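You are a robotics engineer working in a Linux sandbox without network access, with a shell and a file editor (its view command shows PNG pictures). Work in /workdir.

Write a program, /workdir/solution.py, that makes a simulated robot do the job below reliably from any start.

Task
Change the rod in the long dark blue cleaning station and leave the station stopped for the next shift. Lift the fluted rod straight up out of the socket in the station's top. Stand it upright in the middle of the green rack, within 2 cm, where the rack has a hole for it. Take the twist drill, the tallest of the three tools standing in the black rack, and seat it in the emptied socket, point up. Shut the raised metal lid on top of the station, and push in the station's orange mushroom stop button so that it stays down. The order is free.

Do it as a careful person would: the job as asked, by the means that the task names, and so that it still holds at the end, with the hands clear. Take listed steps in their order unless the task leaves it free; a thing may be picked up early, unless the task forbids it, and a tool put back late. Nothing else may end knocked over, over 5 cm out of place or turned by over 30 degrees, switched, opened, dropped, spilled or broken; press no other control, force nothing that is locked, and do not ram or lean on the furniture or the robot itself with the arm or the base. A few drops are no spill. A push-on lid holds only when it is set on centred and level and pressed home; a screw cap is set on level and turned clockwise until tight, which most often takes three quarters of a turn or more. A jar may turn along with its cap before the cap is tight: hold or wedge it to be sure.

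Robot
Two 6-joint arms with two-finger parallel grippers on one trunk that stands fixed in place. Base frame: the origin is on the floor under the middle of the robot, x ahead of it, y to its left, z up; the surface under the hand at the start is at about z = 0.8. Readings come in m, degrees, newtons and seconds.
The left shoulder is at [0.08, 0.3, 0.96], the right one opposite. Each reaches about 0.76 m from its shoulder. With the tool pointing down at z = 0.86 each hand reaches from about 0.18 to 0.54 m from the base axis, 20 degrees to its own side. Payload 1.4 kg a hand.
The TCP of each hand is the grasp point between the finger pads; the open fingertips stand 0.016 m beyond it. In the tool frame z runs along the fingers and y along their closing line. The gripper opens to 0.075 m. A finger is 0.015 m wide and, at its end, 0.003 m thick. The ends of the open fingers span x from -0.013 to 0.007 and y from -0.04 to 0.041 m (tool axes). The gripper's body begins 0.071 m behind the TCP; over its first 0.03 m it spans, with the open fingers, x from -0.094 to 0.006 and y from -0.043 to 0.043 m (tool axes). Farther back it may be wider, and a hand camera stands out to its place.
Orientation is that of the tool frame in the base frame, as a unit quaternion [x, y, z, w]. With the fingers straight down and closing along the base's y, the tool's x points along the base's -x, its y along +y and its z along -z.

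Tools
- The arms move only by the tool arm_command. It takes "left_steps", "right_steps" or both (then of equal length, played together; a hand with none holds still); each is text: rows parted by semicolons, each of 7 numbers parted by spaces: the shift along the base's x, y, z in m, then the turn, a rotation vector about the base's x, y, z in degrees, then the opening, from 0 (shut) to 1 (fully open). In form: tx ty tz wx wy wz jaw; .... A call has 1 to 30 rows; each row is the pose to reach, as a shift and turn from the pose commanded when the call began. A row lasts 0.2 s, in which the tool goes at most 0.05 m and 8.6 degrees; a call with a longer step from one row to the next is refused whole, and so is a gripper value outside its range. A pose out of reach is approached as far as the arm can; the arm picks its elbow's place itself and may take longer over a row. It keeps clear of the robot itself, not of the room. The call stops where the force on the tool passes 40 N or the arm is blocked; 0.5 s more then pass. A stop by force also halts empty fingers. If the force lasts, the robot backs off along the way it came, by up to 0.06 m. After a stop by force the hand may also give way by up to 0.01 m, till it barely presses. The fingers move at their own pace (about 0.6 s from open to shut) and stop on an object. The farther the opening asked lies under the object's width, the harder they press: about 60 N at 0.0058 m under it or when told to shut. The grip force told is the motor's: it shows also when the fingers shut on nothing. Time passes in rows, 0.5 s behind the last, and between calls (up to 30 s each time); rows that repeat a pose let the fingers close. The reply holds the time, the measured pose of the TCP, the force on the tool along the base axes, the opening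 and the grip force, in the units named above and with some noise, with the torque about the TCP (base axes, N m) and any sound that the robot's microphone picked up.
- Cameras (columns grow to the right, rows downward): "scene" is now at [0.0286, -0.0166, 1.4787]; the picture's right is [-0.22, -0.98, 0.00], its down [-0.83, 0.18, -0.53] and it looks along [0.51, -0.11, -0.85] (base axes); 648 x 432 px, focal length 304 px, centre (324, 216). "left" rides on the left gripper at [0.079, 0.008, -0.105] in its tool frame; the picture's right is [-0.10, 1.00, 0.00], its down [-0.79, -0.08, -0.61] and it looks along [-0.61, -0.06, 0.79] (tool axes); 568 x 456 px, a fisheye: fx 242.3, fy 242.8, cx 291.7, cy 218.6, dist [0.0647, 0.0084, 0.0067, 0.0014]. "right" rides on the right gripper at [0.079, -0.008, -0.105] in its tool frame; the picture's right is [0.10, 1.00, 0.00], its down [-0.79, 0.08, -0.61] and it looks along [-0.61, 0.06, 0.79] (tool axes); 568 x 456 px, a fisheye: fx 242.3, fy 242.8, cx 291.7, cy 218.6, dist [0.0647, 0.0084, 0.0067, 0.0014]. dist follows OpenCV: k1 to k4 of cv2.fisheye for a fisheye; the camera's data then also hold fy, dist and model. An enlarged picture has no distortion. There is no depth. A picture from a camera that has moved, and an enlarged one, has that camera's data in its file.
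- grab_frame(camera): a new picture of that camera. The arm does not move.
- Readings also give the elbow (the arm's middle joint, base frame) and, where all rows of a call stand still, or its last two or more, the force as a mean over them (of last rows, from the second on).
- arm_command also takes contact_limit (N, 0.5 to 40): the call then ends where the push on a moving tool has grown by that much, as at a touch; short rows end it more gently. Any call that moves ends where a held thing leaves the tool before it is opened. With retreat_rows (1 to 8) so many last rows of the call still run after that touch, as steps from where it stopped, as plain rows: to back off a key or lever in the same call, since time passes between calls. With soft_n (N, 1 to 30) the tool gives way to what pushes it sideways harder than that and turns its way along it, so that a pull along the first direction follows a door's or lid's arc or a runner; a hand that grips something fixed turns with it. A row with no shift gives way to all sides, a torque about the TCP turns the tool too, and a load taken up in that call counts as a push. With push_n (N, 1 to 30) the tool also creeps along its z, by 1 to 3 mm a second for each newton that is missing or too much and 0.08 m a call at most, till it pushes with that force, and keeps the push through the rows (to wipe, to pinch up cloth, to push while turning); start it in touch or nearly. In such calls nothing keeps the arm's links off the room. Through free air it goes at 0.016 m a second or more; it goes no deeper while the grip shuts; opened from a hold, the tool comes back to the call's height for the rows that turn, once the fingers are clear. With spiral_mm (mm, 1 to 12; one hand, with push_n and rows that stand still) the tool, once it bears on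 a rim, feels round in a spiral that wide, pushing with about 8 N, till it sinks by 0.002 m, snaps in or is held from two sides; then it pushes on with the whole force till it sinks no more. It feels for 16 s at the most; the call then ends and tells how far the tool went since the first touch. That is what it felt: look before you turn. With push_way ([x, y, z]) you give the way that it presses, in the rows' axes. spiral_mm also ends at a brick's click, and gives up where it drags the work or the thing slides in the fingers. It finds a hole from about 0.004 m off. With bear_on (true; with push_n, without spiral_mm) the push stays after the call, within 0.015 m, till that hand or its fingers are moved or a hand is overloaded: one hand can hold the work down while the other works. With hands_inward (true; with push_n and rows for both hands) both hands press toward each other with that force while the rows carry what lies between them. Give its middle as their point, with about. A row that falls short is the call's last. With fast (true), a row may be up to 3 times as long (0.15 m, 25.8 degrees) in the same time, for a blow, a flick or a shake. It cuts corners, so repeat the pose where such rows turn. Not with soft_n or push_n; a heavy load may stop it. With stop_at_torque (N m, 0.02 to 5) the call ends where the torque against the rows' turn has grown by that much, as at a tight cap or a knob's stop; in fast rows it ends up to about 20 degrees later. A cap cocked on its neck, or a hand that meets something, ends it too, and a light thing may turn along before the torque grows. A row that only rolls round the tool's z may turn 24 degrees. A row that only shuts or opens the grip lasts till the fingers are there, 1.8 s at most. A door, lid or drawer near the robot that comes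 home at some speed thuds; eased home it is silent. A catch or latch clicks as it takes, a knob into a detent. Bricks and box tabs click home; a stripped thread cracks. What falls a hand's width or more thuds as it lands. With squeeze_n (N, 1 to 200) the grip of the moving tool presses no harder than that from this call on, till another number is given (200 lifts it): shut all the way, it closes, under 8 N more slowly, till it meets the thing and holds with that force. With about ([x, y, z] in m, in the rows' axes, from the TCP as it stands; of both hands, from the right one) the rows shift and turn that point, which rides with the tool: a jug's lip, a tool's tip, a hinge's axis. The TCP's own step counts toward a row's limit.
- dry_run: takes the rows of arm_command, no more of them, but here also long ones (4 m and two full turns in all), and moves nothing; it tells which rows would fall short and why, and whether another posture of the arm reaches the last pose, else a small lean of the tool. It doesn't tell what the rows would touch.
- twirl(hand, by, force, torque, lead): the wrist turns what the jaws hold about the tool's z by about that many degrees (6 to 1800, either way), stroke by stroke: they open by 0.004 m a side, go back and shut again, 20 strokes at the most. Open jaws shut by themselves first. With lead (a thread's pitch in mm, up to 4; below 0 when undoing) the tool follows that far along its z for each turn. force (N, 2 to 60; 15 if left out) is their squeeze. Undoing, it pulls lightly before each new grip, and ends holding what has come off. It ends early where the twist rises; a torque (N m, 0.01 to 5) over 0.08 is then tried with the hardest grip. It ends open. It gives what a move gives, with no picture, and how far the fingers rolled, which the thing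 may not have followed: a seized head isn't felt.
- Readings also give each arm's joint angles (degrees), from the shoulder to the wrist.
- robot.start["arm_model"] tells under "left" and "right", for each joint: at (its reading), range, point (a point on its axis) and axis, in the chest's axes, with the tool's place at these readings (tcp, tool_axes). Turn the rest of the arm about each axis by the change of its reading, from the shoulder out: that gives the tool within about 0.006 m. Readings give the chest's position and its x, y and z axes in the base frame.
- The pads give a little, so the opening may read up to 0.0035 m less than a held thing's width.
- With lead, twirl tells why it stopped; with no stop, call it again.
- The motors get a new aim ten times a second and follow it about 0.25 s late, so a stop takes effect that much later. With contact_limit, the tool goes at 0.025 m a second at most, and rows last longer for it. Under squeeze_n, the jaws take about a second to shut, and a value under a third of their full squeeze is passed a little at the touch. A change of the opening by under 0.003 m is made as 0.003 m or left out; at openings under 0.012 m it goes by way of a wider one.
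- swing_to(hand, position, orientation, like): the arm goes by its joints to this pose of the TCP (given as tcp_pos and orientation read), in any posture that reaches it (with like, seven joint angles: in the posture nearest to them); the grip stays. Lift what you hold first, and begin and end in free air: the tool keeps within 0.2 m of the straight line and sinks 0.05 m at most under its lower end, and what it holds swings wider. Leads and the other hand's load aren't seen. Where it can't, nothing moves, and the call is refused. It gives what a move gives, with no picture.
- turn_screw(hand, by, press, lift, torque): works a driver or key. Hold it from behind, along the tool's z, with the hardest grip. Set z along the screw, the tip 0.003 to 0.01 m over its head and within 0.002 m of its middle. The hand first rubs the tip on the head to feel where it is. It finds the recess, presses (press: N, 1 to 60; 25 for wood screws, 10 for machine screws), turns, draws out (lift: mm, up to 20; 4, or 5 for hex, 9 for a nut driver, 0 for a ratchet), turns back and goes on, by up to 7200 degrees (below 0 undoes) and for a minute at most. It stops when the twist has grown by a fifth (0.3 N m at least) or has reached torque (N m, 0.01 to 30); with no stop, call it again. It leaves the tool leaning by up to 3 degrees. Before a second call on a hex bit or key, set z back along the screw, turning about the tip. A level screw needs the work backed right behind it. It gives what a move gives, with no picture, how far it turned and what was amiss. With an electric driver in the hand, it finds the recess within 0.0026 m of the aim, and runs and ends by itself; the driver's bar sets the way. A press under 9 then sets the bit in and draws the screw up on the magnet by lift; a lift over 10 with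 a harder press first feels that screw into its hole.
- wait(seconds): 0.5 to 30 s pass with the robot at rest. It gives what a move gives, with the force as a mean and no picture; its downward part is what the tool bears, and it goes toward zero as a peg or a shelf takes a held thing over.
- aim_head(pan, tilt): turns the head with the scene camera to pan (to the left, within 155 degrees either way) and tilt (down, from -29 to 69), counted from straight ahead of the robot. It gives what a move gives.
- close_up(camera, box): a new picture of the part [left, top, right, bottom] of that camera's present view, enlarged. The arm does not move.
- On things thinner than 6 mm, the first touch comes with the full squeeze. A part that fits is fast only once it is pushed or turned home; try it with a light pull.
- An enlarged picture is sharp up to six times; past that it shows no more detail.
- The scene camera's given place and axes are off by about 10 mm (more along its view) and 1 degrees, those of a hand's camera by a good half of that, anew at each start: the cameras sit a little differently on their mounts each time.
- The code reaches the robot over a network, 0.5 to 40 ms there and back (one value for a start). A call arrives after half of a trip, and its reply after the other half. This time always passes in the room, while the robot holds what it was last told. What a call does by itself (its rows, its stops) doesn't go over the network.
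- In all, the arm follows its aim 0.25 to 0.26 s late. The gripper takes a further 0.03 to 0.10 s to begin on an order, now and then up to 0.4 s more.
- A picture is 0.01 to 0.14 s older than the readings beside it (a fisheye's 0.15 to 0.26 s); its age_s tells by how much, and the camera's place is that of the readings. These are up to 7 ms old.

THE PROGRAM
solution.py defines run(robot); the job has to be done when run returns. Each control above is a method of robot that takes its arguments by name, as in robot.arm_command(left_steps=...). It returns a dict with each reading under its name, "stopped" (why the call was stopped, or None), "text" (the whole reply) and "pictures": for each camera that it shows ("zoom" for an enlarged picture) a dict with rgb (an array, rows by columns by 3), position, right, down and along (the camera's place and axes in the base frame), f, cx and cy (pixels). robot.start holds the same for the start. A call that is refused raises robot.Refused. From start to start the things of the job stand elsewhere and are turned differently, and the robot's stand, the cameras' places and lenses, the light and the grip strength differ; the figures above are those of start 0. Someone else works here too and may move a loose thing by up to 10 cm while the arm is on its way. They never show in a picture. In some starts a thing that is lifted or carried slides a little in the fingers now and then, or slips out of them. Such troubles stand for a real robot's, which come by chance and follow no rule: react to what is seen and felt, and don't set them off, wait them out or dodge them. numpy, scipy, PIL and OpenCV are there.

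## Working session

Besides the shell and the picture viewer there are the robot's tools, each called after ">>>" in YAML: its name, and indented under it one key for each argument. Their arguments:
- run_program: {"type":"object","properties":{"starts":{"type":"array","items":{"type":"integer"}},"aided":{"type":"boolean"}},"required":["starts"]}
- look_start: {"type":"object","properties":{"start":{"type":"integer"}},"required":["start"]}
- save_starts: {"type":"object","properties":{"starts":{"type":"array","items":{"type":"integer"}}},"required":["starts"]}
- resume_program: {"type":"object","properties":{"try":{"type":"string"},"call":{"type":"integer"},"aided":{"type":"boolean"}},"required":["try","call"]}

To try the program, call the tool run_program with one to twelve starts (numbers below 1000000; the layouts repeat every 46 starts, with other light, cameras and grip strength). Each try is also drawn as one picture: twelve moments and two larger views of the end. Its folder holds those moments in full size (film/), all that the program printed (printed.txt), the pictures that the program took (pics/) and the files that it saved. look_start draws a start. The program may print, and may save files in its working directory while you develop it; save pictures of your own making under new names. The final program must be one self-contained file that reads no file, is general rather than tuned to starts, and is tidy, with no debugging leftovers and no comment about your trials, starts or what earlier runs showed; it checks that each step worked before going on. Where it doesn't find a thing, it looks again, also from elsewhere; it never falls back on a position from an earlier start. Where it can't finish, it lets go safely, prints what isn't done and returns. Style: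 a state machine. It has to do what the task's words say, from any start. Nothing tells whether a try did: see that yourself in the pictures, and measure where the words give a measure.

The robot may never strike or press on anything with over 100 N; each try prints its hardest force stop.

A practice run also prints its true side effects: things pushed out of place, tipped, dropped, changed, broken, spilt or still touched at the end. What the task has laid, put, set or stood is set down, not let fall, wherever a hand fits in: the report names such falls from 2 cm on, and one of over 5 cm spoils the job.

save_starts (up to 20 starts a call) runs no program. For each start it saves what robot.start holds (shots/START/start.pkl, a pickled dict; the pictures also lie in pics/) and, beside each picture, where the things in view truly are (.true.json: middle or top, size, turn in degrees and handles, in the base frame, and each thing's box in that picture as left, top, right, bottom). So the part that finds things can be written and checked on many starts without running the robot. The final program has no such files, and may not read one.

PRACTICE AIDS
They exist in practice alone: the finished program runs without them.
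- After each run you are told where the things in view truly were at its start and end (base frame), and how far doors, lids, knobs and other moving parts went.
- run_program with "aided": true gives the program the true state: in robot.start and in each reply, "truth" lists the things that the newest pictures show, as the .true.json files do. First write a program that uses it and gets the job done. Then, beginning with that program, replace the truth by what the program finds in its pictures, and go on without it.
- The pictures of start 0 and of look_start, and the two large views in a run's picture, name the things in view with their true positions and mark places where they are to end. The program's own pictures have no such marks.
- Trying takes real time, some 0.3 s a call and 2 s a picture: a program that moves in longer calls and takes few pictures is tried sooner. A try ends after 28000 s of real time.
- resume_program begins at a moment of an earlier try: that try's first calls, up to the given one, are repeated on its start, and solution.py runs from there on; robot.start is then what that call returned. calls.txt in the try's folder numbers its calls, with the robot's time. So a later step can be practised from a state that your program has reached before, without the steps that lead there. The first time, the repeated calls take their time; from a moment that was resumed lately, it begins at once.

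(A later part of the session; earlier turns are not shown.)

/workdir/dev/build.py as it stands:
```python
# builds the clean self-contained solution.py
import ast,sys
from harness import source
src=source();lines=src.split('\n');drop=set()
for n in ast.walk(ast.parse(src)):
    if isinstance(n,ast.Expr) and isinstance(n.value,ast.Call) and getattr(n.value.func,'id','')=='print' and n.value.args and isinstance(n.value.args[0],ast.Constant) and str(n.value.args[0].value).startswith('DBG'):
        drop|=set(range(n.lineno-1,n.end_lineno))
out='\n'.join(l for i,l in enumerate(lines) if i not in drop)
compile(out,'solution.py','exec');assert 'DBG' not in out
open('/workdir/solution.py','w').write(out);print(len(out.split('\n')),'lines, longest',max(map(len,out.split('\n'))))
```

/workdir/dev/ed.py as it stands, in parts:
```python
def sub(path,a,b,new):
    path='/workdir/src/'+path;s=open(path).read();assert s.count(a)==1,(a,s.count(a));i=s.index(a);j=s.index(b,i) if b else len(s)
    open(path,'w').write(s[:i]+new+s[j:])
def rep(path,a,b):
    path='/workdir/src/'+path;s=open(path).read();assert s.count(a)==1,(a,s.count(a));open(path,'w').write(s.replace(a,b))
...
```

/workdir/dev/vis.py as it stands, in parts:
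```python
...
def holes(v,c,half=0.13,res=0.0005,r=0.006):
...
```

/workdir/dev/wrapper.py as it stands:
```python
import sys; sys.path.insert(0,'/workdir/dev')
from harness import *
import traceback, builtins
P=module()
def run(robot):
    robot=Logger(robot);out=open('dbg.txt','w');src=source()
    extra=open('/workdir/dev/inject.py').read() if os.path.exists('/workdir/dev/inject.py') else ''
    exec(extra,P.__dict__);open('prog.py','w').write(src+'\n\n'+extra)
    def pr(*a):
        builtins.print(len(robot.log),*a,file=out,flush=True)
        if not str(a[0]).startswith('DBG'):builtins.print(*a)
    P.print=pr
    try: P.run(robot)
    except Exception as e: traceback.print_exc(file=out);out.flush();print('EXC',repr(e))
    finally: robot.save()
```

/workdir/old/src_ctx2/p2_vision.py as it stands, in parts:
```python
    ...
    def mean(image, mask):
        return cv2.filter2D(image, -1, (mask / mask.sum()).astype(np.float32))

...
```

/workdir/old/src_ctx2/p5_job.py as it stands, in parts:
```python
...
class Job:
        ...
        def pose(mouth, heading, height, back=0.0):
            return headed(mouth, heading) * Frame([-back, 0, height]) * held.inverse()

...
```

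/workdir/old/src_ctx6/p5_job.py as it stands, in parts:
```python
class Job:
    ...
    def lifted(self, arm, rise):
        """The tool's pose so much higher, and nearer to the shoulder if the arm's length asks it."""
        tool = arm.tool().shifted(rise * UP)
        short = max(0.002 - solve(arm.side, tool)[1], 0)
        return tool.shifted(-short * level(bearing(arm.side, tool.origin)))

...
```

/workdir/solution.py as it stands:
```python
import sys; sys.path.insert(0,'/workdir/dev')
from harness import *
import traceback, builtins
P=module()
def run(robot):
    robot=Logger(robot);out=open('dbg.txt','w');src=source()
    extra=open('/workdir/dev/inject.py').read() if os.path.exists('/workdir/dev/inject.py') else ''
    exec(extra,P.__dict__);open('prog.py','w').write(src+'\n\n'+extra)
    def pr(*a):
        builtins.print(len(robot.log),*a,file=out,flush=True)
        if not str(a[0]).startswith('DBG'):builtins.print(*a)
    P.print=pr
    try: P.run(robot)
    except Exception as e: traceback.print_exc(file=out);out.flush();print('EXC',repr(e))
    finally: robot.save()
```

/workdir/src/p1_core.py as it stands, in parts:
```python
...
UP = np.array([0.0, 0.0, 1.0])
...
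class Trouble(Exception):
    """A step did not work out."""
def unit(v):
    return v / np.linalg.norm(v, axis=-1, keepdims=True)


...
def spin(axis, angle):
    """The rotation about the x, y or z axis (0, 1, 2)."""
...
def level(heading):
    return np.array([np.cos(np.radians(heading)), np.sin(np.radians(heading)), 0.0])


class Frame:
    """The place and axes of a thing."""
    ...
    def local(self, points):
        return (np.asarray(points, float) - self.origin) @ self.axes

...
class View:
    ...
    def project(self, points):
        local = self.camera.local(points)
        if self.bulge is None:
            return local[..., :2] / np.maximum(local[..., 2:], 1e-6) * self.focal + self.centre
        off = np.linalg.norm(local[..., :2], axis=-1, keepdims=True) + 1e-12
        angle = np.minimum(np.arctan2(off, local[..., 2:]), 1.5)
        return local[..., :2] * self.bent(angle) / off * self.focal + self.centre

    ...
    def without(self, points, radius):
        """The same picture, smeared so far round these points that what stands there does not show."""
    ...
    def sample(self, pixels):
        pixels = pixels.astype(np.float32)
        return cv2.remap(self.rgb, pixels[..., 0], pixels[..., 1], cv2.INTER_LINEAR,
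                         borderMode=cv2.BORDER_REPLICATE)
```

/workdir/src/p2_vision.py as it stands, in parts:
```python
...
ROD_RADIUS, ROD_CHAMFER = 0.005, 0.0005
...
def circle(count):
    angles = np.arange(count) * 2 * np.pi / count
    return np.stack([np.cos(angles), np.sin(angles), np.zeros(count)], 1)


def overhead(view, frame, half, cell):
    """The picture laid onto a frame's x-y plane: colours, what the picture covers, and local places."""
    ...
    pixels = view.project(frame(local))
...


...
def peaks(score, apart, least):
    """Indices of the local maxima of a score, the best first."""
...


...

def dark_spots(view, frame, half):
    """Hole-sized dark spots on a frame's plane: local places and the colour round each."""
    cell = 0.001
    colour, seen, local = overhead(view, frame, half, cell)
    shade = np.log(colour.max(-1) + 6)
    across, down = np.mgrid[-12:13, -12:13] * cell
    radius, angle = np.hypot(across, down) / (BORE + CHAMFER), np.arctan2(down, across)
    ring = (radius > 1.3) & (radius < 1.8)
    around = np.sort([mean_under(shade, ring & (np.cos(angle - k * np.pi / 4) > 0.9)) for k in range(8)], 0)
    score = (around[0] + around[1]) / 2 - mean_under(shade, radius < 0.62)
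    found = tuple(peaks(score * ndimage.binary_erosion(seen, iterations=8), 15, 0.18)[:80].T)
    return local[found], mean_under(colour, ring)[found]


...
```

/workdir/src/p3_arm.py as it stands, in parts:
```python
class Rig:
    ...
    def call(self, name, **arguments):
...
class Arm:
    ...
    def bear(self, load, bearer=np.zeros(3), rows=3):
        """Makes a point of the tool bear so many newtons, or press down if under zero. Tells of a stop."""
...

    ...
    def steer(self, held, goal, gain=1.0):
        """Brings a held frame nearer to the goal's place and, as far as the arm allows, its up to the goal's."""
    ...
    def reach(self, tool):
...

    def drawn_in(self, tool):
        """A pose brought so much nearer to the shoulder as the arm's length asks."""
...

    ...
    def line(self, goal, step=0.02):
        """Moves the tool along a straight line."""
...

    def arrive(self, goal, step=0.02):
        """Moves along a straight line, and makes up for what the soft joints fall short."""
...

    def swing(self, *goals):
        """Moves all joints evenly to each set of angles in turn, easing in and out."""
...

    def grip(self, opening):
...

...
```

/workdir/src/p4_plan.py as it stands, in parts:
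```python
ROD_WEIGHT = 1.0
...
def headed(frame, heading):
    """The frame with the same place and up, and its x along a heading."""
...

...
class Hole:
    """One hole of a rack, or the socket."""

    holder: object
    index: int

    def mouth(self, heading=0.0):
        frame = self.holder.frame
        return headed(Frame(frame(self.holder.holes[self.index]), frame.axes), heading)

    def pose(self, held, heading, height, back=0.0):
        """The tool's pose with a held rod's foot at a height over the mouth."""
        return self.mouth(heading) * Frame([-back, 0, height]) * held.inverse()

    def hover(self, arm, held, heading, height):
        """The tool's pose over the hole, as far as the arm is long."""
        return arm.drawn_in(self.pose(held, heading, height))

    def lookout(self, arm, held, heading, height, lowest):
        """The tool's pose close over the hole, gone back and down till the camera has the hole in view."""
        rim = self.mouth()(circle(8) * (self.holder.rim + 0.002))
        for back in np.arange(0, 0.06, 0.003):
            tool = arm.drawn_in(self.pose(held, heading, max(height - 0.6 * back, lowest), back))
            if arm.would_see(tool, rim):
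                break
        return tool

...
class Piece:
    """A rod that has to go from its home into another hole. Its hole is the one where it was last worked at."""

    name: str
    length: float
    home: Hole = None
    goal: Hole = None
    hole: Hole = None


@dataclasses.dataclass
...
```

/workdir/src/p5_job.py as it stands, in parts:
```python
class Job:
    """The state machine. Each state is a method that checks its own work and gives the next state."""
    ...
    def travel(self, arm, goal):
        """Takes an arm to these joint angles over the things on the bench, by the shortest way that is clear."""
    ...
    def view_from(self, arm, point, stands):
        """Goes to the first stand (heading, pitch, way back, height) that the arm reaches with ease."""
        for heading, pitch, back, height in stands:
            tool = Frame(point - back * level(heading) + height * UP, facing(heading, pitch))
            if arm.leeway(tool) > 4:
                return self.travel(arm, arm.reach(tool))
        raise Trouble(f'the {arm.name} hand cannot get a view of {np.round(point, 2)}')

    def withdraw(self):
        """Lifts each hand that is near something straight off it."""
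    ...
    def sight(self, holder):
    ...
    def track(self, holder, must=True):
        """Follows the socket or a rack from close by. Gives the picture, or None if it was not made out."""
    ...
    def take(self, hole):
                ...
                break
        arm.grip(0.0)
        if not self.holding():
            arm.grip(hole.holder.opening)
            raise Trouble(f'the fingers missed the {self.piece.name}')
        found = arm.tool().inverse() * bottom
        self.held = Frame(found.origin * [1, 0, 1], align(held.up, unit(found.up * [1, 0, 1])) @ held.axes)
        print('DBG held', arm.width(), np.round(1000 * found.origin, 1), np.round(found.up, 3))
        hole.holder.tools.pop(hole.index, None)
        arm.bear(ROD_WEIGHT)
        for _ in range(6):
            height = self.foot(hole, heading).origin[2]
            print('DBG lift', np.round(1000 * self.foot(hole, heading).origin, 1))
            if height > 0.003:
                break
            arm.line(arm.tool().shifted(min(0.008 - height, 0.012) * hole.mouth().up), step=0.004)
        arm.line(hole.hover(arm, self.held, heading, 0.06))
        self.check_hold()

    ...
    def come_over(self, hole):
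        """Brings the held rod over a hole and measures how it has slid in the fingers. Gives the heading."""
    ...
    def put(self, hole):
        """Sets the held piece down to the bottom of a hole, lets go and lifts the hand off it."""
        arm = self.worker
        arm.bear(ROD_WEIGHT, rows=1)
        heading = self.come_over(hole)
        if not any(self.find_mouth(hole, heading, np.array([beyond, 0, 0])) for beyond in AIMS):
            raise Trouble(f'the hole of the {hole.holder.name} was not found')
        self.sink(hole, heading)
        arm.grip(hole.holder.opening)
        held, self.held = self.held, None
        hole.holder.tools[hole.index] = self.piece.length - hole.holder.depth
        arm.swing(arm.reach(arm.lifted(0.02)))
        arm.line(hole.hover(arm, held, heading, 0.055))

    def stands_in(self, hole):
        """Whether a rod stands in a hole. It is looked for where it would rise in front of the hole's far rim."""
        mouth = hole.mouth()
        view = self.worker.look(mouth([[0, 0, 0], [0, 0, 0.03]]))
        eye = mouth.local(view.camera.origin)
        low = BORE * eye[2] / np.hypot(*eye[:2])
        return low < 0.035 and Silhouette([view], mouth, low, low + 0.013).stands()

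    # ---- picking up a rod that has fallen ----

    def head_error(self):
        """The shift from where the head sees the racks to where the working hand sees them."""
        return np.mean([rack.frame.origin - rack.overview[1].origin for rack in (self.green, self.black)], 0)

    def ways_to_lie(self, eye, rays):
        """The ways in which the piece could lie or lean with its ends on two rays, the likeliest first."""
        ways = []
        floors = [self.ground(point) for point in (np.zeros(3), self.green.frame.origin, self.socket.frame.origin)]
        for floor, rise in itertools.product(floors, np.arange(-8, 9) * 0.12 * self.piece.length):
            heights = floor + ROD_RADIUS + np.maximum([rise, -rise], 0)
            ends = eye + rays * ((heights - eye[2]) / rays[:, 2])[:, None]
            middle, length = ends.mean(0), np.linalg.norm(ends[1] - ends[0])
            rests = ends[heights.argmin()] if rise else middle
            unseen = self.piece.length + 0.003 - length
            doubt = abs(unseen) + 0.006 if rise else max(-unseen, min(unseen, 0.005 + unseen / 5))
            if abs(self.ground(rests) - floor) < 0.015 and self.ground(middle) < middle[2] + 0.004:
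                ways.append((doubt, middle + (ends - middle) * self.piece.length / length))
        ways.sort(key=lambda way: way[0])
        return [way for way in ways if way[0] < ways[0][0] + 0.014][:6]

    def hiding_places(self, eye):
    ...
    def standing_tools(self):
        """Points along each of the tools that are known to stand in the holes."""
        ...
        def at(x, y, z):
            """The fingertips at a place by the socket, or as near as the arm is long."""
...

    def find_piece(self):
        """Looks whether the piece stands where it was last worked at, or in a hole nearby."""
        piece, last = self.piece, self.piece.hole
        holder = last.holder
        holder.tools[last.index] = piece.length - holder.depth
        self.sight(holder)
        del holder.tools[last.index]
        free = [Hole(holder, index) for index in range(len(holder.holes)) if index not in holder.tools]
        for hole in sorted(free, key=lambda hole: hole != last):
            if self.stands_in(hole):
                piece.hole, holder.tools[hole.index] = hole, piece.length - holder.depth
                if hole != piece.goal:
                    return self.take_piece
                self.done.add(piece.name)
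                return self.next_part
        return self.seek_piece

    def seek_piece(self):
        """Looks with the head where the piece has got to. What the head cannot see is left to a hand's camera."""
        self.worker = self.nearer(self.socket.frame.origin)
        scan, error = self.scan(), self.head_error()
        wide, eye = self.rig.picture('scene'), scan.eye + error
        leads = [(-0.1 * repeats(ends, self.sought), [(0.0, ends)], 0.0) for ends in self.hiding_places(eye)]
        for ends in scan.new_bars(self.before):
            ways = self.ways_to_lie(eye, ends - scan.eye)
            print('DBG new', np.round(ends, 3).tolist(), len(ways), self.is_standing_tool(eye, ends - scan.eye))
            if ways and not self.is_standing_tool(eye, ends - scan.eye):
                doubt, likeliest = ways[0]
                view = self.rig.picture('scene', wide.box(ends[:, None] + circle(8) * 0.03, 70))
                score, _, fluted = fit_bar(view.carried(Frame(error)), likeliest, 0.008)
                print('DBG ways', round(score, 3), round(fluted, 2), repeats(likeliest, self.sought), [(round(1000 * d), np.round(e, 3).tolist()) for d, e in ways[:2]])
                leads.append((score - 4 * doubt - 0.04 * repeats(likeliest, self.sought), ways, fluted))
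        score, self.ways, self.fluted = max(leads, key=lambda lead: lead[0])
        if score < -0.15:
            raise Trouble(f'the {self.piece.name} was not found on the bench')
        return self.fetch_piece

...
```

```bash
cd /workdir/dev; cat > e3.py <<'E'
from ed import *
rep(V,"def dark_spots(view, frame, half):",'''def find_feet(view, frame, half):
    """Places on a frame's plane that show the round foot and both flanks of a standing rod, the plainest first."""
    places = overhead(view, frame, half, 0.0005)[2]
    toward = unit((frame.local(view.camera.origin) - places) * [1, 1, 0])
    shade = copy.copy(view)
    shade.rgb = np.log(cv2.GaussianBlur(view.rgb, (0, 0), 1.2) + 15)

    def edge(angle, height):
        spoke = toward @ spin(2, angle)
        rim, step = places + ROD_RADIUS * spoke + height * UP, 0.0005 * spoke - 0.0003 * np.cos(angle) * UP
        inner, outer = (shade.sample(view.project(frame(rim + side * step))) for side in (-1, 1))
        return np.sqrt(np.linalg.norm(outer - inner, axis=-1))

    score = np.mean([edge(angle, 0.0) for angle in np.linspace(-1.1, 1.1, 11)], 0)
    for angle in (-np.pi / 2, np.pi / 2):
        score *= np.mean([edge(angle, height) for height in np.linspace(0.001, 0.02, 12)], 0)
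    return places[tuple(peaks(score, 17, 0.3).T)]


def dark_spots(view, frame, half):''')
rep(L,'''    """One hole of a rack, or the socket."""

    holder: object
    index: int

    def mouth(self, heading=0.0):
        frame = self.holder.frame
        return headed(Frame(frame(self.holder.holes[self.index]), frame.axes), heading)
''','''    """One hole of a rack, or the socket; or a place beside it, worked at like a hole with its bottom there."""

    holder: object
    index: int
    beside: tuple = dataclasses.field(default=(), compare=False)

    def mouth(self, heading=0.0):
        frame, shift = self.holder.frame, (*self.beside, self.holder.depth) if self.beside else 0.0
        return headed(Frame(frame(self.holder.holes[self.index] + shift), frame.axes), heading)
''')
rep(L,"        rim = self.mouth()(circle(8) * (self.holder.rim + 0.002))\n","        rim = self.holder.frame(self.holder.holes[self.index] + circle(8) * (self.holder.rim + 0.002))\n")
rep(L,'''    """A rod that has to go from its home into another hole. Its hole is the one where it was last worked at."""
''','''    """A rod that has to go from its home into another hole.

    Its hole is the one where it was last worked at. It is seated if the hand has set it down there.
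    """
''')
rep(L,"    hole: Hole = None\n","    hole: Hole = None\n    seated: bool = False\n")
rep(J,"""                return self.travel(arm, arm.reach(tool))
""","""                self.travel(arm, arm.reach(tool))
                self.rig.call('wait', seconds=0.5)
                return
""")
rep(J,"""        hole.holder.tools.pop(hole.index, None)
        arm.bear(ROD_WEIGHT)
""","""        hole.holder.tools.pop(hole.index, None)
        self.piece.seated = False
        arm.bear(ROD_WEIGHT)
""")
rep(J,"""        held, self.held = self.held, None
""","""        held, self.held, self.piece.seated = self.held, None, True
""")
rep(J,'''    def stands_in(self, hole):
        """Whether a rod stands in a hole. It is looked for where it would rise in front of the hole's far rim."""
        mouth = hole.mouth()
        view''','''    def stands_at(self, mouth):
        """Whether a rod stands at a frame. It is looked for where it would rise in front of a hole's far rim."""
        view''')
rep(J,"""    # ---- picking up a rod that has fallen ----

""","""    # ---- picking up a rod that has fallen ----

    def locate(self, holder):
        \"\"\"The hole of a holder in or beside which the piece stands, or None.\"\"\"
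        view = self.track(holder).without(np.reshape(self.standing_tools(), (-1, 3)), 0.008)
        free = [index for index in range(len(holder.holes)) if index not in holder.tools]
        for place in find_feet(view, holder.frame, holder.holes.max(0)[:2] + 1.2 * holder.rim + 0.015)[:3]:
            index = min(free, key=lambda index: np.linalg.norm(place - holder.holes[index]))
            off = place - holder.holes[index]
            print('DBG foot at', index, np.round(1000 * off, 1))
            if self.stands_at(holder.frame * Frame(place)):
                return Hole(holder, index, tuple(off[:2]) if np.linalg.norm(off) > 0.004 else ())
        return None

""")
sub(J,"    def find_piece(self):","    def seek_piece(self):",'''    def find_piece(self):
        """Looks whether the piece stands where it was last worked at, or nearby. Unless seated, it is taken anew."""
        piece, last = self.piece, self.piece.hole
        holder = last.holder
        holder.tools[last.index] = piece.length - holder.depth
        self.sight(holder)
        del holder.tools[last.index]
        hole = last if piece.seated and self.stands_at(last.mouth()) else self.locate(holder)
        piece.seated = piece.seated and hole == last and not hole.beside
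        if not hole or (hole.beside and self.failures.total() % 4 == 3):
            return self.seek_piece
        piece.hole, holder.tools[hole.index] = hole, piece.length - holder.depth
        if hole != piece.goal or not piece.seated:
            return self.take_piece
        self.done.add(piece.name)
        return self.next_part

''')
E
cat ed.py; python3 e3.py; grep -n "def seek_piece" -B3 ../src/p5_job.py; python3 build.py; python3 lint.py
cat > inject_stand.py <<'E'
# practice only: stands the piece on a top beside a hole, or lets it fall into one
_init,_put=Job.__init__,Job.put
def _i(s,robot):
    _init(s,robot);s.rng=np.random.default_rng(int(robot.start['pictures']['scene']['rgb'].sum())%100000+SALT);s.count=collections.Counter()
def _p(j,hole):
    k=j.count[j.piece.name];j.count[j.piece.name]+=1
    if k>1:return _put(j,hole)
    hole=(j.piece.home,j.piece.goal)[k];j.piece.hole=hole;arm=j.worker;j.sight(hole.holder)
    arm.bear(ROD_WEIGHT,rows=1);heading=j.come_over(hole)
    off=level(j.rng.uniform(0,360))*j.rng.uniform(0.008,0.02);h=Hole(hole.holder,hole.index,tuple(off[:2]))
    arm.arrive(arm.drawn_in(h.pose(j.held,heading,-hole.holder.depth+0.012)),step=0.008)
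    arm.steer(j.held,h.mouth(heading)*Frame((0.004-hole.holder.depth)*UP))
    arm.bear(-1.0);arm.bear(0.0);arm.grip(0.016);arm.grip(0.036);j.held=None
    print('DBG INJECTED',j.piece.name,hole.holder.name,np.round(1000*off))
    arm.swing(arm.reach(arm.lifted(0.02)));arm.line(arm.lifted(0.05));arm.grip(0.0)
    raise Trouble('injected stand')
Job.__init__,Job.put=_i,_p
SALT=1
E
cp inject_stand.py inject.py; cp wrapper.py ../solution.py
```

```text
def sub(path,a,b,new):
    path='/workdir/src/'+path;s=open(path).read();assert s.count(a)==1,(a,s.count(a));i=s.index(a);j=s.index(b,i) if b else len(s)
    open(path,'w').write(s[:i]+new+s[j:])
def rep(path,a,b):
    path='/workdir/src/'+path;s=open(path).read();assert s.count(a)==1,(a,s.count(a));open(path,'w').write(s.replace(a,b))
C,V,A,L,J='p1_core.py','p2_vision.py','p3_arm.py','p4_plan.py','p5_job.py'
656-        self.done.add(piece.name)
657-        return self.next_part
658-
659:    def seek_piece(self):
1923 lines, longest 120
never used run
never used __call__
never used __mul__
attrs never read []
methods never read []
[(1910, "print(f'{state.__name__}: {trouble}')"), (1922, "print(f'Not done: {left}.')")]
```

>>> run_program:
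  starts: [16,2,7,13,24,29,38]
  aided: true

```text
start 16: the program ran to its end; ended at 775 s after 494 calls; force stops 0; side effects: none; picture: runs/042_start16/film.png
truly, at the start (base frame, m): fluted ball-nose rod middle [0.742, 0.061, 0.906], turned 0.0 degrees; finished rod rack middle [0.26, 0.119, 0.817], turned -156.0 degrees; carbide drill middle [0.362, -0.119, 0.852], turned 141.0 degrees; station rod socket top [0.742, 0.061, 0.856], turned 0.0 degrees; demagnetiser lid middle [0.764, 0.01, 0.946], turned to 105.0 degrees (shut 0.0, open 105.0); station emergency stop middle [0.696, -0.337, 0.899], slid to 0.0 (shut 0.0, open 0.006); thick end mill middle [0.447, 0.348, 0.81], turned -90.0 degrees; red rod tray middle [0.447, 0.36, 0.808], turned 0.0 degrees; green rod tray middle [0.447, 0.22, 0.808], turned 0.0 degrees; grey rod tray middle [0.535, -0.32, 0.808], turned 0.0 degrees; carbide rod blank middle [0.535, -0.358, 0.809], turned -90.0 degrees; short end mill middle [0.4, -0.119, 0.844], turned -125.0 degrees; incoming rod rack middle [0.362, -0.1, 0.817], turned 0.0 degrees; short end mill middle [0.324, -0.081, 0.844], turned 47.0 degrees; short end mill middle [0.21, 0.138, 0.844], turned -156.0 degrees
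truly, at the end (base frame, m): fluted ball-nose rod middle [0.219, 0.121, 0.884], turned -77.0 degrees; finished rod rack middle [0.237, 0.118, 0.817], turned -158.0 degrees; carbide drill middle [0.362, -0.119, 0.852], turned 141.0 degrees; station rod socket top [0.742, 0.061, 0.856], turned 0.0 degrees; demagnetiser lid middle [0.764, -0.073, 0.874], turned to -0.0 degrees (shut 0.0, open 105.0); station emergency stop middle [0.696, -0.337, 0.893], slid to 0.006 (shut 0.0, open 0.006)
truly, parts that move: demagnetiser lid turns from 0 (shut) to 105 (open) degrees: 105 at the start, -0 to 105 on the way, -0 at the end; station emergency stop slides from 0 (shut) to 6 (open) mm: 0 at the start, 0 to 6 on the way, 6 at the end; station power selector turns from 0 (shut) to 60 (open) degrees: 60 at the start, 60 to 60 on the way, 60 at the end; gauge lifting lever slides from 0 (shut) to 22 (open) mm: -0 at the start, -0 to -0 on the way, -0 at the end; blow button slides from 0 (shut) to 4 (open) mm: -0 at the start, -0 to -0 on the way, -0 at the end; stop button slides from 0 (shut) to 4 (open) mm: -0 at the start, -0 to -0 on the way, -0 at the end; demag button slides from 0 (shut) to 4 (open) mm: -0 at the start, -0 to -0 on the way, -0 at the end; reset button slides from 0 (shut) to 4 (open) mm: -0 at the start, -0 to -0 on the way, -0 at the end
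set_piece: injected stand
fetch_piece: the rod was not made out where it lies
fetch_piece: the rod was not made out where it lies
fetch_piece: the rod was not made out where it lies
fetch_piece: the rod was not made out where it lies
fetch_piece: the fingers missed the rod
fetch_piece: the rod was not made out where it lies
fetch_piece: the rod was not made out where it lies
fetch_piece: the rod was not made out where it lies
fetch_piece: the rod was not made out where it lies
fetch_piece: the rod was not made out where it lies
fetch_piece: the rod was not made out where it lies
fetch_piece: the rod was not made out where it lies
seek_piece: the rod was not found on the bench
set_piece: injected stand
fetch_piece: the fingers missed the rod
Not done: the rod is not in the green rack.
Not done: the drill is not in the socket.

start 2: the program ran to its end; ended at 818 s after 524 calls; force stops 0; side effects: none; picture: runs/042_start2/film.png
truly, at the start (base frame, m): fluted ball-nose rod middle [0.742, 0.061, 0.906], turned 0.0 degrees; finished rod rack middle [0.308, 0.12, 0.817], turned 165.0 degrees; carbide drill middle [0.408, -0.119, 0.852], turned 141.0 degrees; station rod socket top [0.742, 0.061, 0.856], turned 0.0 degrees; demagnetiser lid middle [0.764, 0.01, 0.946], turned to 105.0 degrees (shut 0.0, open 105.0); station emergency stop middle [0.696, -0.337, 0.899], slid to 0.0 (shut 0.0, open 0.006); thick end mill middle [0.493, 0.348, 0.81], turned -90.0 degrees; red rod tray middle [0.493, 0.36, 0.808], turned 0.0 degrees; green rod tray middle [0.493, 0.22, 0.808], turned 0.0 degrees; grey rod tray middle [0.535, -0.32, 0.808], turned 0.0 degrees; carbide rod blank middle [0.535, -0.358, 0.809], turned -90.0 degrees; short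 end mill middle [0.281, 0.167, 0.844], turned 165.0 degrees; short end mill middle [0.446, -0.119, 0.844], turned -125.0 degrees; incoming rod rack middle [0.408, -0.1, 0.817], turned 0.0 degrees; short end mill middle [0.37, -0.081, 0.844], turned 47.0 degrees
truly, at the end (base frame, m): fluted ball-nose rod middle [0.737, 0.075, 0.924], turned -9.0 degrees; finished rod rack middle [0.266, 0.098, 0.817], turned 166.0 degrees; carbide drill middle [0.408, -0.119, 0.852], turned 141.0 degrees; station rod socket top [0.742, 0.061, 0.856], turned 0.0 degrees; demagnetiser lid middle [0.764, -0.073, 0.874], turned to -0.0 degrees (shut 0.0, open 105.0); station emergency stop middle [0.696, -0.337, 0.893], slid to 0.006 (shut 0.0, open 0.006)
truly, parts that move: demagnetiser lid turns from 0 (shut) to 105 (open) degrees: 105 at the start, -0 to 105 on the way, -0 at the end; station emergency stop slides from 0 (shut) to 6 (open) mm: 0 at the start, 0 to 6 on the way, 6 at the end; station power selector turns from 0 (shut) to 60 (open) degrees: 60 at the start, 60 to 60 on the way, 60 at the end; gauge lifting lever slides from 0 (shut) to 22 (open) mm: -0 at the start, -0 to -0 on the way, -0 at the end; blow button slides from 0 (shut) to 4 (open) mm: -0 at the start, -0 to -0 on the way, -0 at the end; stop button slides from 0 (shut) to 4 (open) mm: -0 at the start, -0 to -0 on the way, -0 at the end; demag button slides from 0 (shut) to 4 (open) mm: -0 at the start, -0 to -0 on the way, -0 at the end; reset button slides from 0 (shut) to 4 (open) mm: -0 at the start, -0 to -0 on the way, -0 at the end
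set_piece: injected stand
find_piece: a part of the station is not where it was expected
find_piece: a part of the station is not where it was expected
fetch_piece: the rod was not made out where it lies
fetch_piece: the rod was not made out where it lies
fetch_piece: the rod was not made out where it lies
fetch_piece: the rod was not made out where it lies
fetch_piece: the rod was not made out where it lies
fetch_piece: the fingers missed the rod
fetch_piece: the rod was not made out where it lies
fetch_piece: the rod was not made out where it lies
fetch_piece: the rod was not made out where it lies
fetch_piece: the fingers missed the rod
fetch_piece: the rod was not made out where it lies
fetch_piece: the rod was not made out where it lies
fetch_piece: the rod was not made out where it lies
fetch_piece: the rod was not made out where it lies
fetch_piece: the fingers missed the rod
Not done: the rod is not in the green rack.
Not done: the drill is not in the socket.

start 7: the program ran to its end; ended at 877 s after 634 calls; force stops 1, the hardest at 40 N; side effects: none; picture: runs/042_start7/film.png
truly, at the start (base frame, m): fluted ball-nose rod middle [0.742, 0.061, 0.906], turned 0.0 degrees; finished rod rack middle [0.254, 0.073, 0.817], turned 105.0 degrees; carbide drill middle [0.271, -0.119, 0.852], turned 141.0 degrees; station rod socket top [0.742, 0.061, 0.856], turned 0.0 degrees; demagnetiser lid middle [0.764, 0.01, 0.946], turned to 105.0 degrees (shut 0.0, open 105.0); station emergency stop middle [0.696, -0.337, 0.899], slid to 0.0 (shut 0.0, open 0.006); thick end mill middle [0.356, 0.348, 0.81], turned -90.0 degrees; red rod tray middle [0.356, 0.36, 0.808], turned 0.0 degrees; green rod tray middle [0.356, 0.22,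 0.808], turned 0.0 degrees; grey rod tray middle [0.535, -0.32, 0.808], turned 0.0 degrees; carbide rod blank middle [0.535, -0.358, 0.809], turned -90.0 degrees; short end mill middle [0.309, -0.119, 0.844], turned -125.0 degrees; short end mill middle [0.281, 0.119, 0.844], turned 105.0 degrees; incoming rod rack middle [0.271, -0.1, 0.817], turned 0.0 degrees; short end mill middle [0.233, -0.081, 0.844], turned 47.0 degrees
truly, at the end (base frame, m): fluted ball-nose rod middle [0.253, 0.073, 0.858], turned -42.0 degrees; finished rod rack middle [0.254, 0.073, 0.817], turned 105.0 degrees; station rod socket top [0.742, 0.061, 0.856], turned 0.0 degrees; demagnetiser lid middle [0.764, -0.073, 0.874], turned to -0.0 degrees (shut 0.0, open 105.0); station emergency stop middle [0.696, -0.337, 0.893], slid to 0.006 (shut 0.0, open 0.006)
truly, parts that move: demagnetiser lid turns from 0 (shut) to 105 (open) degrees: 105 at the start, -0 to 105 on the way, -0 at the end; station emergency stop slides from 0 (shut) to 6 (open) mm: 0 at the start, 0 to 6 on the way, 6 at the end; station power selector turns from 0 (shut) to 60 (open) degrees: 60 at the start, 60 to 60 on the way, 60 at the end; gauge lifting lever slides from 0 (shut) to 22 (open) mm: -0 at the start, -0 to -0 on the way, -0 at the end; blow button slides from 0 (shut) to 4 (open) mm: -0 at the start, -0 to -0 on the way, -0 at the end; stop button slides from 0 (shut) to 4 (open) mm: -0 at the start, -0 to -0 on the way, -0 at the end; demag button slides from 0 (shut) to 4 (open) mm: -0 at the start, -0 to -0 on the way, -0 at the end; reset button slides from 0 (shut) to 4 (open) mm: -0 at the start, -0 to -0 on the way, -0 at the end
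set_piece: injected stand
set_piece: injected stand
set_piece: injected stand
take_piece: the fingers missed the drill
fetch_piece: the left arm cannot reach [0.33  0.07  0.896]
fetch_piece: the drill was not made out where it lies
fetch_piece: the left arm cannot reach [0.33  0.07  0.896]
fetch_piece: the drill was not made out where it lies
seek_piece: the drill was not found on the bench
seek_piece: the drill was not found on the bench
seek_piece: the drill was not found on the bench
seek_piece: the drill was not found on the bench
seek_piece: the drill was not found on the bench
seek_piece: the drill was not found on the bench
seek_piece: the drill was not found on the bench
seek_piece: the drill was not found on the bench
seek_piece: the drill was not found on the bench
seek_piece: the drill was not found on the bench
seek_piece: the drill was not found on the bench
Not done: the drill is not in the socket.

start 13: the program ran to its end; ended at 605 s after 448 calls; force stops 0; side effects: none; picture: runs/042_start13/film.png
truly, at the start (base frame, m): fluted ball-nose rod middle [0.742, 0.061, 0.906], turned 0.0 degrees; finished rod rack middle [0.364, 0.076, 0.817], turned 159.0 degrees; carbide drill middle [0.415, -0.119, 0.852], turned 141.0 degrees; station rod socket top [0.742, 0.061, 0.856], turned 0.0 degrees; demagnetiser lid middle [0.764, 0.01, 0.946], turned to 105.0 degrees (shut 0.0, open 105.0); station emergency stop middle [0.696, -0.337, 0.899], slid to 0.0 (shut 0.0, open 0.006); thick end mill middle [0.5, 0.348, 0.81], turned -90.0 degrees; red rod tray middle [0.5, 0.36, 0.808], turned 0.0 degrees; green rod tray middle [0.5, 0.22, 0.808], turned 0.0 degrees; grey rod tray middle [0.535, -0.32, 0.808], turned 0.0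 degrees; carbide rod blank middle [0.535, -0.358, 0.809], turned -90.0 degrees; short end mill middle [0.342, 0.125, 0.844], turned 159.0 degrees; short end mill middle [0.453, -0.119, 0.844], turned -125.0 degrees; incoming rod rack middle [0.415, -0.1, 0.817], turned 0.0 degrees; short end mill middle [0.377, -0.081, 0.844], turned 47.0 degrees
truly, at the end (base frame, m): fluted ball-nose rod middle [0.366, 0.076, 0.858], turned 82.0 degrees; finished rod rack middle [0.367, 0.075, 0.817], turned 159.0 degrees; carbide drill middle [0.742, 0.061, 0.901], turned 148.0 degrees; station rod socket top [0.742, 0.061, 0.856], turned 0.0 degrees; demagnetiser lid middle [0.764, -0.073, 0.874], turned to -0.0 degrees (shut 0.0, open 105.0); station emergency stop middle [0.696, -0.337, 0.893], slid to 0.006 (shut 0.0, open 0.006)
truly, parts that move: demagnetiser lid turns from 0 (shut) to 105 (open) degrees: 105 at the start, -0 to 105 on the way, -0 at the end; station emergency stop slides from 0 (shut) to 6 (open) mm: 0 at the start, 0 to 6 on the way, 6 at the end; station power selector turns from 0 (shut) to 60 (open) degrees: 60 at the start, 60 to 60 on the way, 60 at the end; gauge lifting lever slides from 0 (shut) to 22 (open) mm: -0 at the start, -0 to -0 on the way, -0 at the end; blow button slides from 0 (shut) to 4 (open) mm: -0 at the start, -0 to -0 on the way, -0 at the end; stop button slides from 0 (shut) to 4 (open) mm: -0 at the start, -0 to -0 on the way, -0 at the end; demag button slides from 0 (shut) to 4 (open) mm: -0 at the start, -0 to -0 on the way, -0 at the end; reset button slides from 0 (shut) to 4 (open) mm: -0 at the start, -0 to -0 on the way, -0 at the end
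set_piece: injected stand
set_piece: injected stand
set_piece: injected stand
set_piece: injected stand

start 24: the program ran to its end; ended at 561 s after 415 calls; force stops 0; side effects: none; picture: runs/042_start24/film.png
truly, at the start (base frame, m): fluted ball-nose rod middle [0.742, 0.211, 0.906], turned 0.0 degrees; finished rod rack middle [0.42, 0.292, 0.817], turned 90.0 degrees; carbide drill middle [0.45, 0.089, 0.852], turned 141.0 degrees; station rod socket top [0.742, 0.211, 0.856], turned 0.0 degrees; demagnetiser lid middle [0.764, 0.16, 0.946], turned to 105.0 degrees (shut 0.0, open 105.0); station emergency stop middle [0.696, -0.187, 0.899], slid to 0.0 (shut 0.0, open 0.006); short end mill middle [0.458, 0.33, 0.844], turned 90.0 degrees; short end mill middle [0.412, 0.127, 0.844], turned 47.0 degrees; carbide rod blank middle [0.535, -0.208, 0.809], turned -90.0 degrees; green rod tray middle [0.535, 0.428, 0.808], turned 0.0 degrees; grey rod tray middle [0.535, -0.17, 0.808], turned 0.0 degrees; incoming rod rack middle [0.45, 0.108, 0.817], turned 0.0 degrees; short end mill middle [0.488, 0.089, 0.844], turned -125.0 degrees; thick end mill middle [0.535, 0.556, 0.81], turned -90.0 degrees; red rod tray middle [0.535, 0.568, 0.808], turned 0.0 degrees; gauge lifting lever middle [0.675, -0.61, 0.876], slid to -0.0 (shut 0.0, open 0.022)
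truly, at the end (base frame, m): fluted ball-nose rod middle [0.426, 0.293, 0.858], turned 9.0 degrees; finished rod rack middle [0.426, 0.292, 0.817], turned 90.0 degrees; carbide drill middle [0.742, 0.211, 0.901], turned 129.0 degrees; station rod socket top [0.742, 0.211, 0.856], turned 0.0 degrees; demagnetiser lid middle [0.764, 0.077, 0.874], turned to -0.0 degrees (shut 0.0, open 105.0); station emergency stop middle [0.696, -0.187, 0.893], slid to 0.006 (shut 0.0, open 0.006)
truly, parts that move: demagnetiser lid turns from 0 (shut) to 105 (open) degrees: 105 at the start, -0 to 105 on the way, -0 at the end; station emergency stop slides from 0 (shut) to 6 (open) mm: 0 at the start, 0 to 6 on the way, 6 at the end; gauge lifting lever slides from 0 (shut) to 22 (open) mm: -0 at the start, -0 to -0 on the way, -0 at the end; station power selector turns from 0 (shut) to 60 (open) degrees: 60 at the start, 60 to 60 on the way, 60 at the end; blow button slides from 0 (shut) to 4 (open) mm: -0 at the start, -0 to -0 on the way, -0 at the end; stop button slides from 0 (shut) to 4 (open) mm: -0 at the start, -0 to -0 on the way, -0 at the end; demag button slides from 0 (shut) to 4 (open) mm: -0 at the start, -0 to -0 on the way, -0 at the end; reset button slides from 0 (shut) to 4 (open) mm: -0 at the start, -0 to -0 on the way, -0 at the end
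set_piece: injected stand
set_piece: injected stand
set_piece: injected stand
set_piece: injected stand

start 29: the program ran to its end; ended at 659 s after 432 calls; force stops 2, the hardest at 44 N; side effects: none; picture: runs/042_start29/film.png
truly, at the start (base frame, m): fluted ball-nose rod middle [0.792, 0.311, 0.906], turned 0.0 degrees; finished rod rack middle [0.285, 0.329, 0.817], turned 85.0 degrees; carbide drill middle [0.336, 0.131, 0.852], turned 141.0 degrees; station rod socket top [0.792, 0.311, 0.856], turned 0.0 degrees; demagnetiser lid middle [0.814, 0.26, 0.946], turned to 105.0 degrees (shut 0.0, open 105.0); station emergency stop middle [0.746, -0.087, 0.899], slid to 0.0 (shut 0.0, open 0.006); short end mill middle [0.326, 0.364, 0.844], turned 85.0 degrees; short end mill middle [0.298, 0.169, 0.844], turned 47.0 degrees; short end mill middle [0.374, 0.131, 0.844], turned -125.0 degrees; incoming rod rack middle [0.336, 0.15, 0.817], turned 0.0 degrees; green rod tray middle [0.421, 0.47, 0.808], turned 0.0 degrees; carbide rod blank middle [0.585, -0.108, 0.809], turned -90.0 degrees; thick end mill middle [0.421, 0.598, 0.81], turned -90.0 degrees; grey rod tray middle [0.585, -0.07, 0.808], turned 0.0 degrees; red rod tray middle [0.421, 0.61, 0.808], turned 0.0 degrees; tube cap middle [0.55, -0.615, 0.901], turned 0.0 degrees
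truly, at the end (base frame, m): fluted ball-nose rod middle [0.8, 0.317, 0.924], turned 0.0 degrees; finished rod rack middle [0.282, 0.336, 0.817], turned 86.0 degrees; carbide drill middle [0.336, 0.131, 0.852], turned 141.0 degrees; station rod socket top [0.792, 0.311, 0.856], turned 0.0 degrees; demagnetiser lid middle [0.814, 0.177, 0.874], turned to -0.0 degrees (shut 0.0, open 105.0); station emergency stop middle [0.746, -0.087, 0.893], slid to 0.006 (shut 0.0, open 0.006); short end mill middle [0.323, 0.371, 0.844], turned 83.0 degrees
truly, parts that move: demagnetiser lid turns from 0 (shut) to 105 (open) degrees: 105 at the start, -0 to 105 on the way, -0 at the end; station emergency stop slides from 0 (shut) to 6 (open) mm: 0 at the start, 0 to 6 on the way, 6 at the end; gauge lifting lever slides from 0 (shut) to 22 (open) mm: -0 at the start, -0 to -0 on the way, -0 at the end; blow button slides from 0 (shut) to 4 (open) mm: -0 at the start, -0 to -0 on the way, -0 at the end; station power selector turns from 0 (shut) to 60 (open) degrees: 60 at the start, 60 to 60 on the way, 60 at the end; stop button slides from 0 (shut) to 4 (open) mm: -0 at the start, -0 to -0 on the way, -0 at the end; demag button slides from 0 (shut) to 4 (open) mm: -0 at the start, -0 to -0 on the way, -0 at the end; reset button slides from 0 (shut) to 4 (open) mm: -0 at the start, -0 to -0 on the way, -0 at the end
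press_button: the stop button did not stay down
set_piece: injected stand
take_piece: the socket was lost from view
take_piece: the socket was lost from view
fetch_piece: the rod was not made out where it lies
fetch_piece: the rod was not made out where it lies
fetch_piece: the rod was not made out where it lies
fetch_piece: the rod was not made out where it lies
fetch_piece: the left arm was stopped: stopped in row 9 (left hand): the force on the tool passed its limit at 40 N (the readings are from after the stop); the commanded pose is now the measured one
fetch_piece: the rod was not made out where it lies
fetch_piece: the left arm cannot reach [0.403 0.141 0.897]
fetch_piece: the rod was not made out where it lies
fetch_piece: the rod was not made out where it lies
fetch_piece: the left arm was stopped: stopped in row 3 (left hand): the force on the tool passed its limit at 44 N (the readings are from after the stop); the commanded pose is now the measured one
fetch_piece: the rod was not made out where it lies
fetch_piece: the rod was not made out where it lies
fetch_piece: the left arm cannot reach [0.403 0.141 0.897]
fetch_piece: the rod was not made out where it lies
Not done: the rod is not in the green rack.
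Not done: the drill is not in the socket.

start 38: the program ran to its end; ended at 645 s after 443 calls; force stops 0; side effects: none; picture: runs/042_start38/film.png
truly, at the start (base frame, m): fluted ball-nose rod middle [0.742, 0.061, 0.906], turned 0.0 degrees; finished rod rack middle [0.328, 0.173, 0.817], turned 35.0 degrees; carbide drill middle [0.418, -0.119, 0.852], turned 141.0 degrees; station rod socket top [0.742, 0.061, 0.856], turned 0.0 degrees; demagnetiser lid middle [0.764, 0.01, 0.946], turned to 105.0 degrees (shut 0.0, open 105.0); station emergency stop middle [0.696, -0.337, 0.899], slid to 0.0 (shut 0.0, open 0.006); thick end mill middle [0.503, 0.348, 0.81], turned -90.0 degrees; red rod tray middle [0.503, 0.36, 0.808], turned 0.0 degrees; short end mill middle [0.381, 0.164, 0.844], turned 35.0 degrees; green rod tray middle [0.503, 0.22, 0.808], turned 0.0 degrees; grey rod tray middle [0.535, -0.32, 0.808], turned 0.0 degrees; carbide rod blank middle [0.535, -0.358, 0.809], turned -90.0 degrees; short end mill middle [0.456, -0.119, 0.844], turned -125.0 degrees; incoming rod rack middle [0.418, -0.1, 0.817], turned 0.0 degrees; short end mill middle [0.38, -0.081, 0.844], turned 47.0 degrees
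truly, at the end (base frame, m): fluted ball-nose rod middle [0.32, 0.16, 0.884], turned -32.0 degrees; finished rod rack middle [0.328, 0.173, 0.817], turned 35.0 degrees; carbide drill middle [0.418, -0.119, 0.852], turned 141.0 degrees; station rod socket top [0.742, 0.061, 0.856], turned 0.0 degrees; demagnetiser lid middle [0.764, -0.073, 0.874], turned to -0.0 degrees (shut 0.0, open 105.0); station emergency stop middle [0.696, -0.337, 0.893], slid to 0.006 (shut 0.0, open 0.006)
truly, parts that move: demagnetiser lid turns from 0 (shut) to 105 (open) degrees: 105 at the start, -0 to 105 on the way, -0 at the end; station emergency stop slides from 0 (shut) to 6 (open) mm: 0 at the start, 0 to 6 on the way, 6 at the end; station power selector turns from 0 (shut) to 60 (open) degrees: 60 at the start, 60 to 60 on the way, 60 at the end; gauge lifting lever slides from 0 (shut) to 22 (open) mm: -0 at the start, -0 to -0 on the way, -0 at the end; stop button slides from 0 (shut) to 4 (open) mm: -0 at the start, -0 to -0 on the way, -0 at the end; blow button slides from 0 (shut) to 4 (open) mm: -0 at the start, -0 to -0 on the way, -0 at the end; demag button slides from 0 (shut) to 4 (open) mm: -0 at the start, -0 to -0 on the way, -0 at the end; reset button slides from 0 (shut) to 4 (open) mm: -0 at the start, -0 to -0 on the way, -0 at the end
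set_piece: injected stand
take_piece: the socket was lost from view
set_piece: injected stand
fetch_piece: the rod was not made out where it lies
fetch_piece: the rod was not made out where it lies
fetch_piece: the rod was not made out where it lies
fetch_piece: the rod was not made out where it lies
fetch_piece: the rod was not made out where it lies
fetch_piece: the left arm cannot reach [0.411 0.193 0.897]
fetch_piece: the rod was not made out where it lies
fetch_piece: the rod was not made out where it lies
fetch_piece: the rod was not made out where it lies
fetch_piece: the left arm cannot reach [0.411 0.193 0.897]
fetch_piece: the rod was not made out where it lies
fetch_piece: the rod was not made out where it lies
fetch_piece: the rod was not made out where it lies
seek_piece: the rod was not found on the bench
Not done: the rod is not in the green rack.
Not done: the drill is not in the socket.
```

```bash
cd /workdir; ls; ls dev; wc -l src/*.py; ls runs | tail -30
```

```text
__pycache__
dev
kin.py
kin2.py
mont.py
old
pics
runs
shots
solution.py
src
start0
tab.py
tab2.py
__pycache__
an1.py
an10.py
an11.py
an12.py
an13.py
an14.py
an15.py
an16.py
an17.py
an18.py
an19.py
an2.py
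an20.py
an21.py
an22.py
an23.py
an24.py
an3.py
an30.py
an31.py
an32.py
an33.py
an4.py
an5.py
an6.py
an7.py
an8.py
an9.py
b1.py
b2.py
b3.py
b4.py
b5.py
b6.py
b7.py
bars.pkl
base.py
build.py
c1.py
c2.py
c3.py
c4.py
c5.py
c6.py
c7.py
c8.py
c9.py
d1.py
d2.py
d3.py
d4.py
d5.py
e1.py
e2.py
e3.py
ed.py
feas.py
feet.pkl
feet.py
fit1.py
foot2.py
foot3.py
foot4.py
foot_views.pkl
h1.py
h2.py
harness.py
held.pkl
held.py
hk.py
inject.py
inject_drop.py
inject_stand.py
lint.py
moves.pkl
pv.py
rep.py
short.sh
show.sh
slides.py
slips.py
stands0.pkl
stands1.pkl
stops.py
t1.py
t2.py
t3.py
t4.py
t5.py
t6.py
t7.py
tips.pkl
tips.py
tips2.py
tools.pkl
tools.py
tools2.py
tools3.py
vis.py
walk.py
wrapper.py
  227 src/p1_core.py
  525 src/p2_vision.py
  262 src/p3_arm.py
  166 src/p4_plan.py
  766 src/p5_job.py
 1946 total
039_start229
039_start230
039_start231
039_start232
039_start233
039_start234
039_start235
040_start14
040_start19
040_start213
040_start217
040_start27
040_start3
040_start33
040_start9
041_start11
041_start16
041_start21
041_start27
041_start33
041_start36
041_start40
041_start5
042_start13
042_start16
042_start2
042_start24
042_start29
042_start38
042_start7
```

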